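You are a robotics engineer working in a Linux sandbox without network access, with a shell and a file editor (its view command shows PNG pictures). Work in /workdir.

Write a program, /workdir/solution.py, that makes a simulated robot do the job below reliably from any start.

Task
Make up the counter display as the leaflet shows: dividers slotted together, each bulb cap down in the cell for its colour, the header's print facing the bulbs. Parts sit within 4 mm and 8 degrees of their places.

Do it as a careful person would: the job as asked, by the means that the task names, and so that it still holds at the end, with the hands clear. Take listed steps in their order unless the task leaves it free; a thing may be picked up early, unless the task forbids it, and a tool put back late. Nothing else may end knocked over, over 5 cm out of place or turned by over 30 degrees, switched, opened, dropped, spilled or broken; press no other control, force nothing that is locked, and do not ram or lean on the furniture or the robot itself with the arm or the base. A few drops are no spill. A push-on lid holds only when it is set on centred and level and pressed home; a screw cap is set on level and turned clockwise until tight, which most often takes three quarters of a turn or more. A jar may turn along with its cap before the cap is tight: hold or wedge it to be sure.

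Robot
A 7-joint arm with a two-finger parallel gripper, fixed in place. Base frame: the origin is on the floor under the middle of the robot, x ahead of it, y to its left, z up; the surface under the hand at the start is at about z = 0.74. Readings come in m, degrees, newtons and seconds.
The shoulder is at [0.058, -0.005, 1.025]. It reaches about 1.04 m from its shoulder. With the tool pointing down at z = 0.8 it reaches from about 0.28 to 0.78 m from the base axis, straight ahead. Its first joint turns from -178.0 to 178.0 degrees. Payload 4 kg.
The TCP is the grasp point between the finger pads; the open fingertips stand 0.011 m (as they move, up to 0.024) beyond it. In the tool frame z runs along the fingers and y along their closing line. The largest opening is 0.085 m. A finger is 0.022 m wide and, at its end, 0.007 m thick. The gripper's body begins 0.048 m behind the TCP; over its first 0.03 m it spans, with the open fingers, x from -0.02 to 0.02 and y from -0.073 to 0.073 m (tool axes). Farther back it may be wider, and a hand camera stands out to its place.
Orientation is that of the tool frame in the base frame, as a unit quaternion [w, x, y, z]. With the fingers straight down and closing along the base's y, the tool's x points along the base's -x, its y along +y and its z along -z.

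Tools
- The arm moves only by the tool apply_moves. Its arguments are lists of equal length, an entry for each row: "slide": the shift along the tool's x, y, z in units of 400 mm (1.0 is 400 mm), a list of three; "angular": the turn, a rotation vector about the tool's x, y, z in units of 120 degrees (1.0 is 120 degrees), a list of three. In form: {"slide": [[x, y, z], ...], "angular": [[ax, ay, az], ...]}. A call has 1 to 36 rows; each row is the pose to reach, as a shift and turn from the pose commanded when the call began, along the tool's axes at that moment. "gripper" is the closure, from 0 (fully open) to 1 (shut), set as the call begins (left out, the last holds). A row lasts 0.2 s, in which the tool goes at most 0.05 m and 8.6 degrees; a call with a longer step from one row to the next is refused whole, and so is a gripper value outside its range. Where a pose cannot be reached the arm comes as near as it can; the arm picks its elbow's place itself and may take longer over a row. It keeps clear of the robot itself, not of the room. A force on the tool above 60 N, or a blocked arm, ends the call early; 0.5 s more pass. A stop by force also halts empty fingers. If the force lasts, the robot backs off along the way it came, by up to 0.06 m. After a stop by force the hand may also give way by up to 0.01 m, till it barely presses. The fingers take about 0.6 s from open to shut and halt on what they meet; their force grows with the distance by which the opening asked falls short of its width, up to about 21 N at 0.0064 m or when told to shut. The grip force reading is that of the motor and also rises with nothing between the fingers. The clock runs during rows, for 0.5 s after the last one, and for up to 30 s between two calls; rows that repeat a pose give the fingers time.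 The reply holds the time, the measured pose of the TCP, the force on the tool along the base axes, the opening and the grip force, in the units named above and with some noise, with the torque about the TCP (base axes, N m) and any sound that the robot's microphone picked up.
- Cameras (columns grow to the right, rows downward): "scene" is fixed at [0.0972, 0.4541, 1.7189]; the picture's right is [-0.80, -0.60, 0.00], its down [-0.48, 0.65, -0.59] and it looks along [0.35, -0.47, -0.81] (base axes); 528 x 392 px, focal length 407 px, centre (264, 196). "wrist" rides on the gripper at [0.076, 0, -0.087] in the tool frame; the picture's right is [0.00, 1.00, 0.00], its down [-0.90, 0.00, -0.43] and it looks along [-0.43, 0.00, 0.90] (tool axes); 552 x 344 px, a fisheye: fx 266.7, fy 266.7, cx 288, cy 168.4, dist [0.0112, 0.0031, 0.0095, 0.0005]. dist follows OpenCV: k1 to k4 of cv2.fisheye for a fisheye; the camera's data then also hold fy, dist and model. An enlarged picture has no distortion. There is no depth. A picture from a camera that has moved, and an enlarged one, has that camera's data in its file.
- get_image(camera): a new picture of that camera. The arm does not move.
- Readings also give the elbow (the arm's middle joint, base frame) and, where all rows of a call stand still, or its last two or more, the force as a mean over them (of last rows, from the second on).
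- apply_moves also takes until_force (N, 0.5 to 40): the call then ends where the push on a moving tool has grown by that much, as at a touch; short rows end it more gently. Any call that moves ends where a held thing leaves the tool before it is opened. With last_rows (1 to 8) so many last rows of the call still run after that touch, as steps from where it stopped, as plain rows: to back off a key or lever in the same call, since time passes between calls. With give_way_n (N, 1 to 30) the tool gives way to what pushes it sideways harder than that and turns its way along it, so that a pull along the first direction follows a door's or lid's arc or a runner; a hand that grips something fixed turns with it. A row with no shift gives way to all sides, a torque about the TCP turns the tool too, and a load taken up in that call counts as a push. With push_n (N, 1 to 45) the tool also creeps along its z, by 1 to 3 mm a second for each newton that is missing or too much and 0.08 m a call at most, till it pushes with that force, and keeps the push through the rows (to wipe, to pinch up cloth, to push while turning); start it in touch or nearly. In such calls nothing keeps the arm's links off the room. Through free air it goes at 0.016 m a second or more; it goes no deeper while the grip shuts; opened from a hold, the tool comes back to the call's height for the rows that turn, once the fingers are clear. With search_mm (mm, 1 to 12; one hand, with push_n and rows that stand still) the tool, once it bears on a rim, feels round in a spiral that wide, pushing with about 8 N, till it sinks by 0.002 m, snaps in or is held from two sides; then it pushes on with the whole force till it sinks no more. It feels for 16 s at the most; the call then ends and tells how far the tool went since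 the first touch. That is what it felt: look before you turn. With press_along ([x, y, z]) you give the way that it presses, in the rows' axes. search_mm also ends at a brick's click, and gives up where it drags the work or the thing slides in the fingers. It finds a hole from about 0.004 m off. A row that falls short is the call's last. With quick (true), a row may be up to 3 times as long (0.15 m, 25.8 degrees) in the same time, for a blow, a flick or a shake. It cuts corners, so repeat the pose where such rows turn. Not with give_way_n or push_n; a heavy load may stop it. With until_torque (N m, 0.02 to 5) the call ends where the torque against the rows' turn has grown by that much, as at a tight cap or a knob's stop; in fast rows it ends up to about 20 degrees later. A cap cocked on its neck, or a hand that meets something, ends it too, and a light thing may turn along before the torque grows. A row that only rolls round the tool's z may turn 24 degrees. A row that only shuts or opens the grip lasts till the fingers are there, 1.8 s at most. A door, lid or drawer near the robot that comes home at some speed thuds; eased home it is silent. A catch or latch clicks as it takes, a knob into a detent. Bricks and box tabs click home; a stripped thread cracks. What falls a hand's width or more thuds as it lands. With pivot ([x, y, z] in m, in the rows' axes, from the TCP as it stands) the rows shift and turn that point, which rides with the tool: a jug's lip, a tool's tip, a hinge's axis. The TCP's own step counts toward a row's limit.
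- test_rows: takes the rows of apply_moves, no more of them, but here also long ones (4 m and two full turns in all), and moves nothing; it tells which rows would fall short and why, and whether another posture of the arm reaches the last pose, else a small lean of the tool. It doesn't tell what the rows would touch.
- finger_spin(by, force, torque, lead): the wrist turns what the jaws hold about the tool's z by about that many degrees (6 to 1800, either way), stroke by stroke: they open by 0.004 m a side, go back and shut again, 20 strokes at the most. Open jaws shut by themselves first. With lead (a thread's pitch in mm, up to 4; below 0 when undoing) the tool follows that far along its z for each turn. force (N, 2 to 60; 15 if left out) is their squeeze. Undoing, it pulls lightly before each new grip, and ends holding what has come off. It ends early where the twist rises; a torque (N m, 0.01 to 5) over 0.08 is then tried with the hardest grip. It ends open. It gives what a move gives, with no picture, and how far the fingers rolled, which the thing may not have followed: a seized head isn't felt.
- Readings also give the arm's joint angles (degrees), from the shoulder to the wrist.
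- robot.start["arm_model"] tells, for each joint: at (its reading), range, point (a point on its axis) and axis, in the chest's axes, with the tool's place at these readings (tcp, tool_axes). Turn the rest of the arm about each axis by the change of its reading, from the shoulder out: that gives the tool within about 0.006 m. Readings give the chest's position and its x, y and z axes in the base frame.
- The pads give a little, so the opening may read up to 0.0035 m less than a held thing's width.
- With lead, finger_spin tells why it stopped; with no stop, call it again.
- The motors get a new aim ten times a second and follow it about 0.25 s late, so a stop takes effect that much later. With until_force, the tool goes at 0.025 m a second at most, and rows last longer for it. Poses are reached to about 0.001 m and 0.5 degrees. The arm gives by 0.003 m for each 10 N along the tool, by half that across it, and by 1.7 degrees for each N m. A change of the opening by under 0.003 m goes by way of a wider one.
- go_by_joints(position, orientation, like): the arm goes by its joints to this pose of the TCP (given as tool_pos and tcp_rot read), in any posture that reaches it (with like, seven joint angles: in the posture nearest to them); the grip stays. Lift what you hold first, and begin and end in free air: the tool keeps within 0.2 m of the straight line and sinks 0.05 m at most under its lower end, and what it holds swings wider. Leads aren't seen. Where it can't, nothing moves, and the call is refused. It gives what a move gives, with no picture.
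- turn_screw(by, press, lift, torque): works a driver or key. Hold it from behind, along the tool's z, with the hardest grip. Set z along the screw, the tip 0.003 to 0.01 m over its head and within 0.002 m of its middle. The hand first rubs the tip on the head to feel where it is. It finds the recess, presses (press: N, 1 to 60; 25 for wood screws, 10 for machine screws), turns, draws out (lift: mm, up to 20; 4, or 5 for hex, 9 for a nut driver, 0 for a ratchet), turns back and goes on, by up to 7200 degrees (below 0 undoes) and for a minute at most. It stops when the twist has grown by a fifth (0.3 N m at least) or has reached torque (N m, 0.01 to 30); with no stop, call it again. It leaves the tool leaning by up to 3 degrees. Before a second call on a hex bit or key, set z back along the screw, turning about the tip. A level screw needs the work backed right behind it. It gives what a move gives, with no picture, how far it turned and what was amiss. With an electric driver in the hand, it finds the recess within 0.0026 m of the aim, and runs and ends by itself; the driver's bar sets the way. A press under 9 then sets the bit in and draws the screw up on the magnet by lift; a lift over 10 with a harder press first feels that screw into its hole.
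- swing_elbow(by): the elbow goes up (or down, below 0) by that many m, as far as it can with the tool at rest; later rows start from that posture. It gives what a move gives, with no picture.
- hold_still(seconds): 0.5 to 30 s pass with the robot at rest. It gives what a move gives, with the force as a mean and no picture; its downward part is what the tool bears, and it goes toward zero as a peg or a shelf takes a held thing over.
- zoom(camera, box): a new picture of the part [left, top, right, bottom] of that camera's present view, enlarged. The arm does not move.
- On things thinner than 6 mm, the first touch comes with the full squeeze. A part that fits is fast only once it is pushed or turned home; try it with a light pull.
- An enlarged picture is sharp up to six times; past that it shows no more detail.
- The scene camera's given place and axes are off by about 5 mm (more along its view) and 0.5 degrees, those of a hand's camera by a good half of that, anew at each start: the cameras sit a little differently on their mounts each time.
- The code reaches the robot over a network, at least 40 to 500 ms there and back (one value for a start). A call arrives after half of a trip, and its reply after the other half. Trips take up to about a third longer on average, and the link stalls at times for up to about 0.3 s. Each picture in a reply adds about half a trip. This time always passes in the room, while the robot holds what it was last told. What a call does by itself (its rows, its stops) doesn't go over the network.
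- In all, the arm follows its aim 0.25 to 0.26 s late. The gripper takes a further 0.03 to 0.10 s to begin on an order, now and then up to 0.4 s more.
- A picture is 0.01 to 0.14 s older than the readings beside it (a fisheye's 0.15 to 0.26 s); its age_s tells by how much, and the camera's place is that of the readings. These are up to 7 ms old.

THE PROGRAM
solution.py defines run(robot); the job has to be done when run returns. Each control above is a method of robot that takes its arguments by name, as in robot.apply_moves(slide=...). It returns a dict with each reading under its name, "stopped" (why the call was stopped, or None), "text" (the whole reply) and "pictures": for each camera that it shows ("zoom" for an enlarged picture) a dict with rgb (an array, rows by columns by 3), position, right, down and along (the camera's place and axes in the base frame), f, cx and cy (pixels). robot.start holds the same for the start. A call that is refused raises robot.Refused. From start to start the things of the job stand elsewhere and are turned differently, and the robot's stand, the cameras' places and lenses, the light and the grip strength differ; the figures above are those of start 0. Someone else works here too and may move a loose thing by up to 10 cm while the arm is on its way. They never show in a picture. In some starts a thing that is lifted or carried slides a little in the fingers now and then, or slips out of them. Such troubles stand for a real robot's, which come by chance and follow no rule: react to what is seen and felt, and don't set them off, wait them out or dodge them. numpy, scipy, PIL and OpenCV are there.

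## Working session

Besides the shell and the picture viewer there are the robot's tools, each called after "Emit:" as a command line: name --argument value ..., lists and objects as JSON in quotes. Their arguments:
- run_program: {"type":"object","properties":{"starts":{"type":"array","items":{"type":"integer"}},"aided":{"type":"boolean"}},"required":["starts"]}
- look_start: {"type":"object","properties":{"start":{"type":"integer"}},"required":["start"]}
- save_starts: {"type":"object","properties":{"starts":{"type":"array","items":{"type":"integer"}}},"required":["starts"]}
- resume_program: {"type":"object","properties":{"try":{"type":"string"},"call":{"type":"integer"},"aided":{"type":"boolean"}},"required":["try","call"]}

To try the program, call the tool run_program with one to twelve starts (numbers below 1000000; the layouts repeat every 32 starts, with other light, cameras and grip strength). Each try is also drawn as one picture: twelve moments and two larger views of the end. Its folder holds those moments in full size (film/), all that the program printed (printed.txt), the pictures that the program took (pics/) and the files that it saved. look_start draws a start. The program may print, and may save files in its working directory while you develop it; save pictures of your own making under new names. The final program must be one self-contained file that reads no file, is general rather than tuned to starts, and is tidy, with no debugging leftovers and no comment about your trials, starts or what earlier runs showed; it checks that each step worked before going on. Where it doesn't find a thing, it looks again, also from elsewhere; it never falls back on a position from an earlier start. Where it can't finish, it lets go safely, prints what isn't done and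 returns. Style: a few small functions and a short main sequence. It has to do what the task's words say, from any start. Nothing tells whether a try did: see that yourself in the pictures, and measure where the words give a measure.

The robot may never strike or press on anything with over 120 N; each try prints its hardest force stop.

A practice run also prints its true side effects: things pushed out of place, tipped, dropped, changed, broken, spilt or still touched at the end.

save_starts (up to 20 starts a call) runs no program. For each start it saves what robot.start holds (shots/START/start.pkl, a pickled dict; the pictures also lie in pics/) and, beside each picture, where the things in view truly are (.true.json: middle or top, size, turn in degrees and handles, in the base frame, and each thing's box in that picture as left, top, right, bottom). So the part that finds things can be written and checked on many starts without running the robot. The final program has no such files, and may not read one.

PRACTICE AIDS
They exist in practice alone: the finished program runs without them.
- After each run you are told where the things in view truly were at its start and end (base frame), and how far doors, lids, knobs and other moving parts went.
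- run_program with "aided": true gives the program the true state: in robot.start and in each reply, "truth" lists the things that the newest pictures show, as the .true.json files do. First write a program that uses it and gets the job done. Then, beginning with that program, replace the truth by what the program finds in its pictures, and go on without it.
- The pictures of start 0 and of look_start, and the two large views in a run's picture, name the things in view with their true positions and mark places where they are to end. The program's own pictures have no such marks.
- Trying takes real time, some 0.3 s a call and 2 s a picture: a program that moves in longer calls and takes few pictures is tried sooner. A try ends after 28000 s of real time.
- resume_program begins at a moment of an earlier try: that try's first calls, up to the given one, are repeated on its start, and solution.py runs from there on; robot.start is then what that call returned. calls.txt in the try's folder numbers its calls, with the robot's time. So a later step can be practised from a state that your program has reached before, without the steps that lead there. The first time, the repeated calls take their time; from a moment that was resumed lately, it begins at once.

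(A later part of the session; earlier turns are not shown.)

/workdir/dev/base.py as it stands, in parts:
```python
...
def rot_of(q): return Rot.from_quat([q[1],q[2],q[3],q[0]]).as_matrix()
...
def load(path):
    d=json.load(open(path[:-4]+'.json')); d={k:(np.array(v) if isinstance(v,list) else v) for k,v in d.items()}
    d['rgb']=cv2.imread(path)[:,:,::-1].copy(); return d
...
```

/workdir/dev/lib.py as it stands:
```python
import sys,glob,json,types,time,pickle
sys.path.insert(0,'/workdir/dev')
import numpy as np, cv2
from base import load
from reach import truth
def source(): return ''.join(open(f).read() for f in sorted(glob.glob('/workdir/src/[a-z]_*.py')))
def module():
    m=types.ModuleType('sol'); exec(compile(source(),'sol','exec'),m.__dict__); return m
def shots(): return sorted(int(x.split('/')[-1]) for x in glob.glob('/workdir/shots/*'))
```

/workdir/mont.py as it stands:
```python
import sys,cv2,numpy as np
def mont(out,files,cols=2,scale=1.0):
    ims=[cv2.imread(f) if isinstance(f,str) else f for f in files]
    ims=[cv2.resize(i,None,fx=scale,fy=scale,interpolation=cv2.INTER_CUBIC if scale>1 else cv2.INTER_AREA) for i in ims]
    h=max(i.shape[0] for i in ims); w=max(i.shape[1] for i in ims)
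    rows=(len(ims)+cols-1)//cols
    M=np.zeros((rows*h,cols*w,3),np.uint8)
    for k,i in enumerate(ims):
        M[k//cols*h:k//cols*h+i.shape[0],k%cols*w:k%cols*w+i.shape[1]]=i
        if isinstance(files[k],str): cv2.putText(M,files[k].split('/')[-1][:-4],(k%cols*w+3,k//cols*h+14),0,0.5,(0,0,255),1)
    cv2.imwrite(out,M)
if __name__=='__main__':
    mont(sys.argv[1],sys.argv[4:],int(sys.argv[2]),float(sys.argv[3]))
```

View /workdir/v/m2.png

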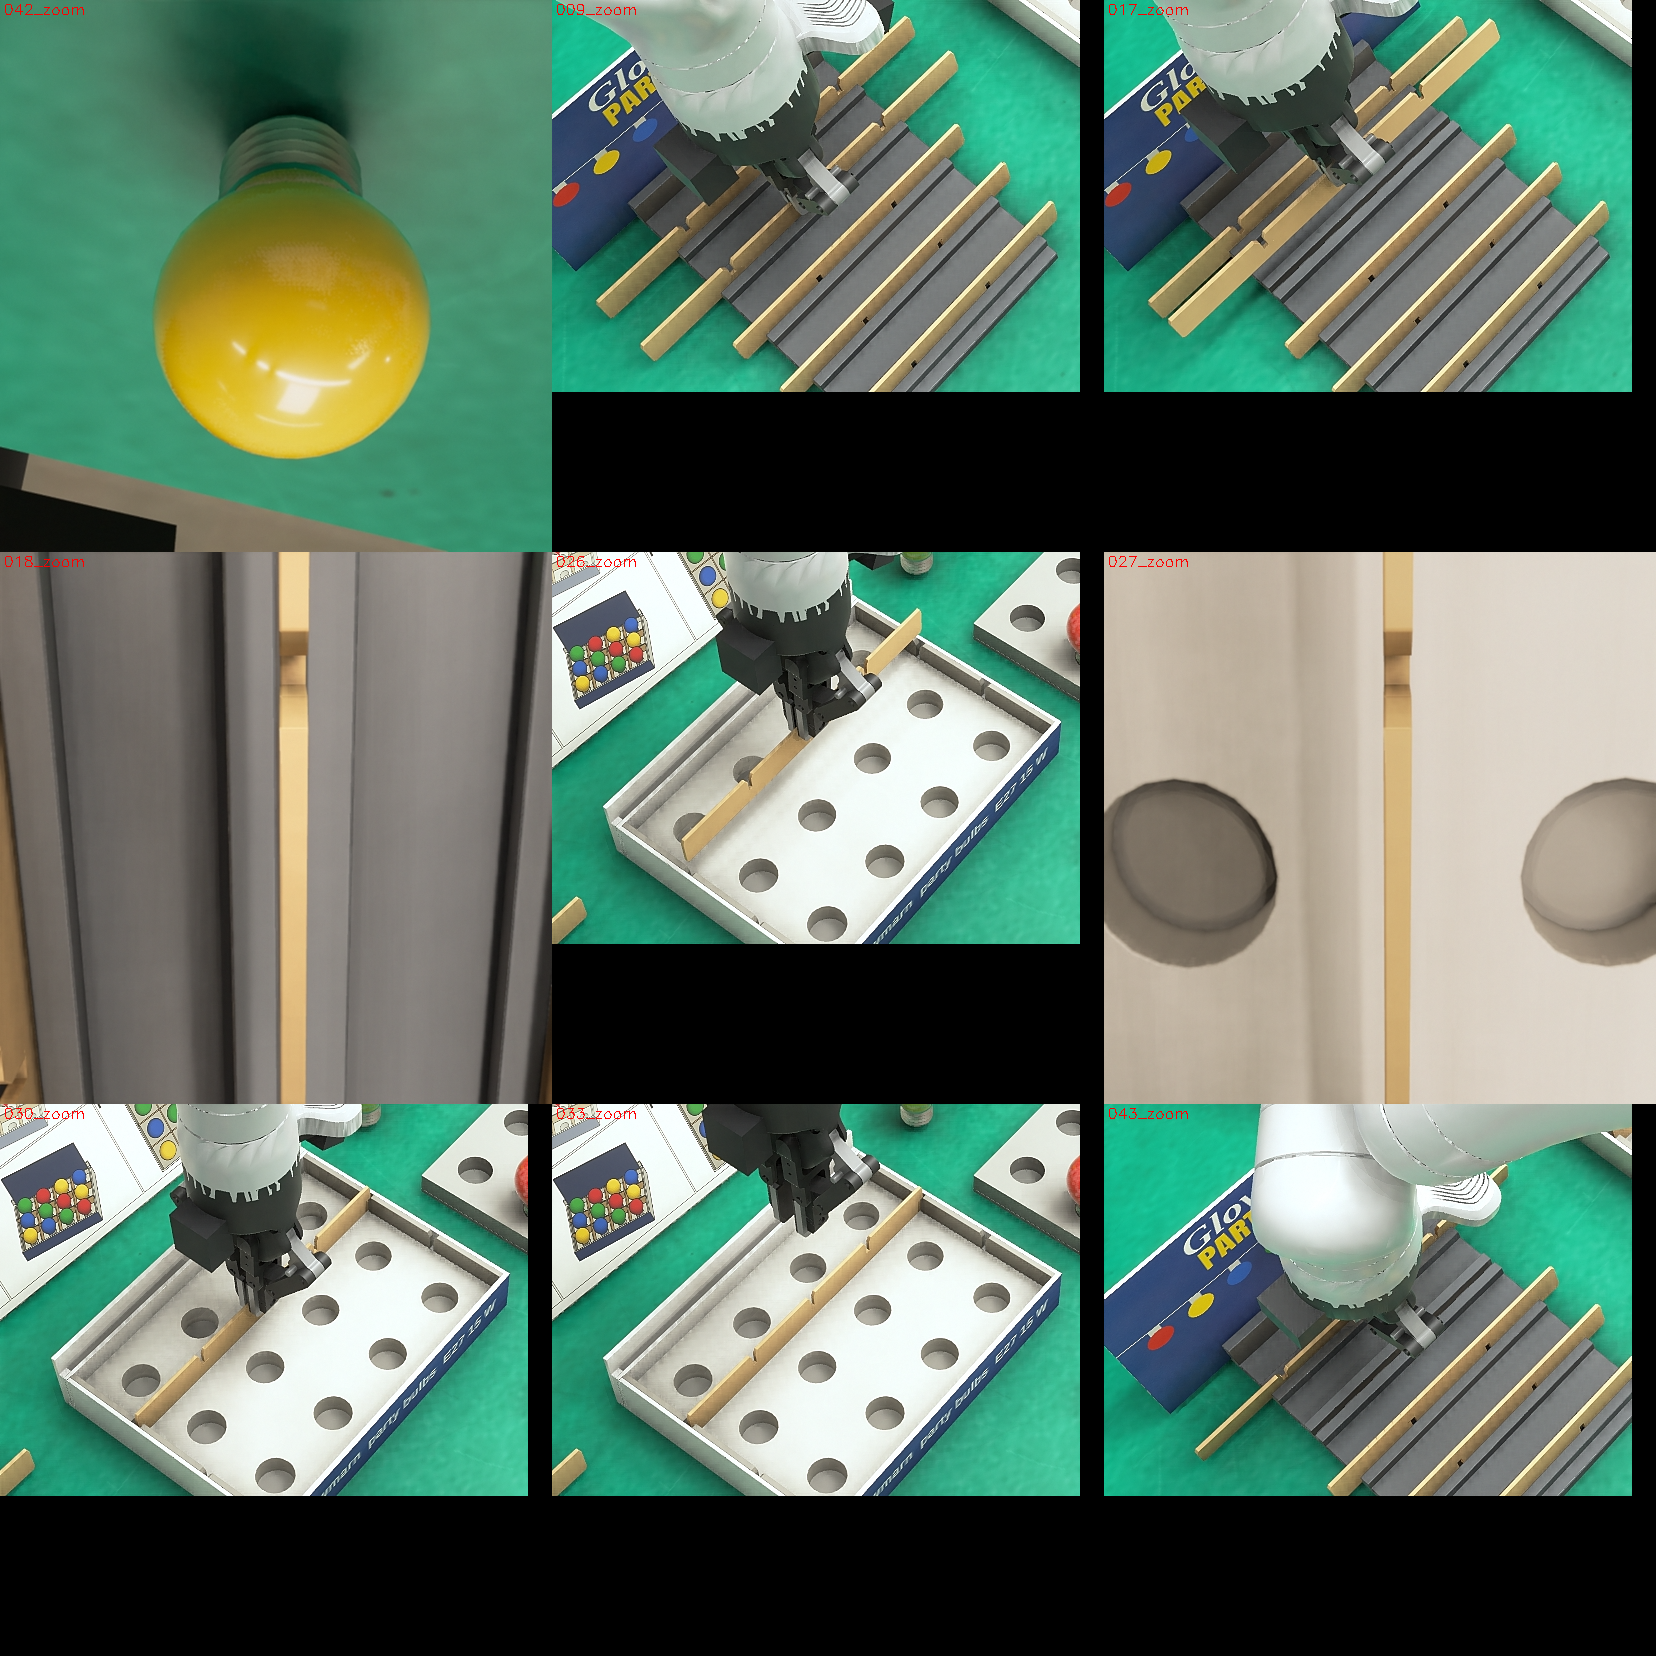

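```bash
cd /workdir; python mont.py v/m2.png 4 0.85 runs/007_start0/pics/{172_zoom,173_wrist,180_zoom,181_zoom,187_zoom,188_zoom,191_zoom,194_zoom,118_zoom,127_zoom,110_wrist,044_wrist}.png; cat > /tmp/a.py <<'E'
import sys; sys.path.insert(0,'/workdir/dev')
from lib import *
from base import rot_of
for s in shots()[:12]:
    d=pickle.load(open(f'/workdir/shots/{s}/start.pkl','rb')); w=d['pictures']['wrist']; R=rot_of(d['tcp_rot'])
    print(s,d['chest position'],np.round(d['tool_pos'],3),np.round((w['position']-np.array(d['tool_pos']))@R,4),np.round(np.array(w['along'])@R,3),w['f'],w['cx'],w['cy'],w['rgb'].shape,np.round(d['joint angles']))
print(d.keys(), w.keys()); print(d['arm_model'])
E
python /tmp/a.py; cat runs/007_start0/printed.txt | tail -30 | cut -c1-260
```

```text
0 [0.0001, 0.0001, 1.0249] [ 0.467 -0.278  1.025] [ 0.0762 -0.0004 -0.0865] [-0.431 -0.001  0.902] 266.7 288.0 168.4 (344, 552, 3) [ -17.   27.   28.   77.  -13.   79. -135.]
1 [0.0001, 0.0, 1.0247] [ 0.488 -0.134  1.028] [ 0.0766  0.0004 -0.0866] [-0.432  0.001  0.902] 266.7 288.0 168.4 (344, 552, 3) [  14.   24.   48.   86.  -18.   78. -145.]
2 [-0.0001, 0.0001, 1.0247] [0.478 0.097 1.049] [ 0.0758 -0.0001 -0.0863] [-0.43   0.     0.903] 266.7 288.0 168.4 (344, 552, 3) [-26.  29. -63.  84.  26.  82. 143.]
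3 [0.0001, -0.0002, 1.0248] [0.45  0.185 0.996] [ 0.0767  0.0004 -0.0865] [-0.43  -0.     0.903] 266.7 288.0 168.4 (344, 552, 3) [  0.  23. -36.  91.  14.  70. 141.]
4 [-0.0, 0.0001, 1.0249] [0.484 0.246 1.045] [ 0.0758 -0.0002 -0.0864] [-0.43   0.001  0.903] 266.7 288.0 168.4 (344, 552, 3) [ 15.  28. -25.  73.  11.  82. 141.]
5 [-0.0001, 0.0, 1.0246] [0.46  0.01  1.069] [ 0.0768  0.0001 -0.0863] [-0.432  0.001  0.902] 266.7 288.0 168.4 (344, 552, 3) [-47.  41. -94.  86.  41.  95. 137.]
6 [0.0001, 0.0, 1.0247] [-0.011  0.376  1.09 ] [ 0.0763  0.0001 -0.0865] [-0.431  0.     0.903] 266.7 288.0 168.4 (344, 552, 3) [96. 10. -5. 88.  1. 83. 78.]
7 [-0.0002, -0.0003, 1.0248] [ 0.302 -0.388  1.063] [ 0.0761 -0.0002 -0.0867] [-0.43   0.     0.903] 266.7 288.0 168.4 (344, 552, 3) [ -51.   20.   11.   79.   -4.   81. -118.]
8 [-0.0001, 0.0, 1.0249] [0.281 0.364 0.994] [ 0.0767  0.0002 -0.0864] [-0.43   0.002  0.903] 266.7 288.0 168.4 (344, 552, 3) [ 57.  19.  -2.  94.   1.  68. 121.]
9 [-0.0, 0.0, 1.0248] [0.494 0.227 0.986] [ 0.0763  0.0004 -0.0864] [-0.431 -0.     0.902] 266.7 288.0 168.4 (344, 552, 3) [  8.  31. -33.  81.  17.  73. 138.]
10 [0.0001, 0.0001, 1.0246] [0.54  0.056 1.01 ] [ 0.0754 -0.0002 -0.0862] [-0.43  -0.     0.903] 266.7 288.0 168.4 (344, 552, 3) [-24.  35. -54.  79.  28.  80. 150.]
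11 [0.0, -0.0, 1.0248] [0.524 0.145 0.989] [ 0.0764 -0.0006 -0.0864] [-0.431 -0.001  0.903] 266.7 288.0 168.4 (344, 552, 3) [-10.  34. -48.  81.  26.  76. 141.]
dict_keys(['stopped', 'text', 'clock', 'tool_pos', 'tcp_rot', 'force', 'torque', 'gripper_width', 'grip_force', 'joint angles', 'elbow', 'chest position', 'chest axes', 'pictures', 'arm_model']) dict_keys(['position', 'right', 'down', 'along', 'f', 'cx', 'cy', 'fy', 'dist', 'model', 'age_s', 'rgb'])
{'at': [-10.31, 34.41, -47.52, 81.21, 25.5, 75.46, 141.45], 'range': [[-175.0, 175.0], [-126.0, 126.0], [-175.0, 175.0], [2.0, 145.0], [-175.0, 175.0], [-117.0, 117.0], [-175.0, 175.0]], 'point': [[0.06, 0.0, -0.1284], [0.059, -0.0053, 0.0], [0.1749, -0.0328, 0.1736], [0.2888, -0.0492, 0.3498], [0.4436, 0.0814, 0.3001], [0.5237, 0.1455, 0.2735], [0.5236, 0.1456, 0.1061]], 'axis': [[0.0, 0.0, 1.0], [0.179, 0.9839, 0.0], [-0.556, 0.1011, -0.825], [-0.4778, 0.7733, 0.4168], [-0.7572, -0.6031, 0.251], [-0.623, 0.7822, 0.0], [-0.0001, -0.0001, 1.0]], 'slides': [False, False, False, False, False, False, False], 'tcp': [0.5236, 0.1456, -0.036], 'tool_axes': [[-1.0, 0.0003, -0.0001], [0.0003, 1.0, 0.0001], [0.0001, 0.0001, -1.0]]}
t 205.5 err mm [0. 0. 0.] deg [0. 0. 0.] F [0.3, -0.6, -1.4] T [0.02, -0.02, 0.0] w 0.0128 0.1 j [-4.8, 43.1, -18.3, 95.3, 17.8, 44.5, -21.5] None ['mean force: [0.15, -0.09, 0.17]']
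t 207.4 err mm [ 0.  -0.3  0.2] deg [ 0.   -0.11  0.  ] F [-0.1, -0.9, -0.2] T [0.03, 0.02, 0.0] w 0.0128 0.0 j [-6.5, 34.5, -20.9, 89.5, 13.7, 58.6, -18.0] None []
   TRUTH [('displ', [0.551, -0.004, 0.769], -90.0, 0), ('long ', [0.579, -0.004, 0.775], -90.0, 0), ('long ', [0.517, -0.004, 0.775], -90.0, 0), ('short', [0.549, 0.058, 0.775], 0.0, 0), ('short', [0.548, -0.004, 0.775], 0.0, 0), ('short', [0.548, -0.066, 0.77
== header
t 209.9 err mm [0.3 0.  0.5] deg [-0.    0.11 -0.  ] F [0.7, -0.1, -1.5] T [-0.04, 0.02, 0.02] w 0.0128 0.0 j [-6.8, 28.8, -21.7, 79.1, 10.7, 74.2, -15.3] None []
t 213.5 err mm [-0.5  1.6 -0.4] deg [-0.09 -0.01  0.15] F [-1.3, 0.1, -1.0] T [0.0, 0.01, -0.03] w 0.0167 0.0 j [33.4, 40.0, 2.6, 59.1, 7.6, 67.6, -124.8] None []
t 215.1 err mm [-0.1 -1.8  0.9] deg [-0.11 -0.02  0.23] F [0.1, 0.1, 0.9] T [0.01, 0.01, -0.02] w 0.0167 0.2 j [32.3, 44.4, 3.0, 62.3, 7.2, 59.8, -124.3] None []
t 217.4 err mm [-0.3  1.  -0.9] deg [-0.12  0.06 -0.26] F [-0.1, -0.5, 0.3] T [-0.02, -0.03, -0.02] w 0.0167 0.1 j [32.4, 47.2, 3.5, 62.7, 7.1, 56.8, -125.0] None []
t 218.8 err mm [ 0.4 -0.2 -0.3] deg [ 0.29 -0.17 -0.28] F [-0.2, 0.0, -0.3] T [-0.04, -0.01, 0.0] w 0.0167 0.0 j [32.0, 47.0, 3.3, 63.0, 6.8, 56.4, -124.7] None []
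t 220.9 err mm [-0.5  0.1  0.1] deg [-0.1   0.56  0.15] F [-1.5, 0.3, 1.7] T [-0.04, 0.27, 0.11] w 0.0055 19.1 j [31.8, 47.2, 3.1, 62.5, 6.7, 57.0, -124.4] None ['mean force: [-1.36, -0.14, 0.4]']
   TRUTH [('displ', [0.551, -0.004, 0.769], -90.0, 0), ('long ', [0.579, -0.004, 0.775], -90.0, 0), ('long ', [0.517, -0.004, 0.775], -90.0, 0), ('short', [0.549, 0.058, 0.775], 0.0, 0), ('short', [0.548, -0.004, 0.775], 0.0, 0), ('short', [0.548, -0.066, 0.77
t 223.4 err mm [ 0.  -0.8 -0.4] deg [ 0.16 -0.    0.02] F [-1.2, -0.9, 0.0] T [0.0, 0.28, 0.07] w 0.0055 18.6 j [31.7, 46.8, 3.1, 62.0, 6.5, 57.9, -124.1] None []
t 224.7 err mm [0.  0.7 1. ] deg [0. 0. 0.] F [-1.8, 0.0, -0.4] T [0.06, 0.26, 0.08] w 0.0055 18.8 j [31.7, 46.4, 3.1, 61.3, 6.4, 58.9, -123.9] None []
t 226.0 err mm [-0.6 -0.9 -0.4] deg [-0.16  0.   -0.02] F [-2.5, -0.5, -0.9] T [-0.03, 0.29, 0.1] w 0.0053 18.4 j [31.8, 46.0, 3.2, 60.8, 6.4, 59.9, -123.8] None []
t 227.3 err mm [ 1.5  0.1 -0.3] deg [ 0.11 -0.57 -0.23] F [-1.0, 0.0, -0.2] T [-0.02, 0.01, -0.03] w 0.0025 15.2 j [32.0, 45.6, 3.4, 60.4, 6.5, 60.3, -124.0] None []
t 229.4 err mm [-1.7  0.6 -1.2] deg [-0.02 -0.    0.16] F [0.0, -0.1, -0.1] T [-0.01, 0.01, -0.02] w 0.0025 15.0 j [31.2, 44.4, 1.7, 57.5, 7.8, 64.5, -124.3] None []
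   TRUTH [('displ', [0.551, -0.004, 0.769], -90.0, 0), ('long ', [0.579, -0.004, 0.775], -90.0, 0), ('long ', [0.517, -0.004, 0.775], -90.0, 0), ('short', [0.549, 0.058, 0.775], 0.0, 0), ('short', [0.548, -0.004, 0.775], 0.0, 0), ('short', [0.548, -0.066, 0.77
zoom [228, 53, 348, 173] 4.24 times; it has an f, cx and cy of its own
t 232.1 err mm [-0.   0.2 -0.2] deg [-0.08  0.24 -0.01] F [0.2, -0.3, -0.2] T [-0.01, 0.01, 0.0] w 0.0025 15.3 j [33.0, 39.4, 2.0, 60.3, 7.9, 67.0, -125.4] None []
t 233.4 err mm [0.5 0.1 0.8] deg [ 0.09 -0.23 -0.07] F [-1.6, -0.4, -1.2] T [0.0, 0.0, 0.02] w 0.0025 15.5 j [33.0, 38.7, 2.2, 54.0, 7.4, 73.7, -124.3] None []
t 235.9 err mm [ 2.6 -0.3 -0.4] deg [0.08 0.08 0.06] F [-0.1, -1.0, -0.7] T [-0.01, -0.01, 0.03] w 0.0025 15.5 j [-0.8, 40.7, -0.5, 48.2, 0.2, 91.2, -89.4] None []
t 237.4 err mm [-1.3 -0.2  0.3] deg [0.08 0.08 0.06] F [0.5, -1.0, 0.5] T [0.0, 0.0, -0.02] w 0.0025 15.1 j [-0.7, 41.1, -0.2, 60.5, 0.1, 78.5, -89.3] None []
t 238.8 err mm [ 0.5 -0.2  0.1] deg [0.08 0.08 0.06] F [0.2, 0.1, 0.1] T [0.02, 0.0, 0.0] w 0.0025 15.5 j [-0.7, 41.4, -0.2, 59.9, 0.0, 78.7, -89.3] None []
   TRUTH [('displ', [0.551, -0.004, 0.769], -90.0, 0), ('long ', [0.579, -0.004, 0.775], -90.0, 0), ('long ', [0.517, -0.004, 0.775], -90.0, 0), ('short', [0.549, 0.058, 0.775], 0.0, 0), ('short', [0.548, -0.004, 0.775], 0.0, 0), ('short', [0.548, -0.066, 0.77
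zoom [228, 53, 348, 173] 4.24 times; it has an f, cx and cy of its own
t 244.6 err mm [ 0.5 -0.7  2.6] deg [-0.16 -0.32  0.06] F [0.3, -1.9, 5.5] T [0.05, 0.03, 0.03] w 0.0025 15.9 j [-0.4, 43.8, 0.3, 67.5, 0.0, 68.3, -89.2] None []
   TRUTH [('displ', [0.551, -0.004, 0.769], -90.0, 0), ('long ', [0.579, -0.004, 0.775], -90.0, 0), ('long ', [0.517, -0.004, 0.775], -90.0, 0), ('short', [0.549, 0.058, 0.775], 0.0, 0), ('short', [0.548, -0.004, 0.775], 0.0, 0), ('short', [0.548, -0.066, 0.77
t 247.6 err mm [-0.2  0.   0.1] deg [0. 0. 0.] F [-0.1, 0.3, 0.1] T [0.01, 0.02, -0.01] w 0.0129 0.1 j [-0.4, 43.8, 0.3, 67.5, -0.1, 68.4, -89.2] None ['mean force: [0.27, -0.25, 0.1]']
t 249.4 err mm [-1.4  0.6 -2.3] deg [-0.08 -0.08 -0.  ] F [0.1, 0.4, 0.0] T [-0.01, 0.01, -0.01] w 0.0129 0.0 j [0.0, 39.9, 1.1, 56.7, -0.5, 83.1, -89.0] None []
   TRUTH [('displ', [0.551, -0.004, 0.769], -90.0, 0), ('long ', [0.579, -0.004, 0.775], -90.0, 0), ('long ', [0.517, -0.004, 0.775], -90.0, 0), ('short', [0.549, 0.058, 0.775], 0.0, 0), ('short', [0.548, -0.004, 0.775], 0.0, 0), ('short', [0.548, -0.066, 0.77
```

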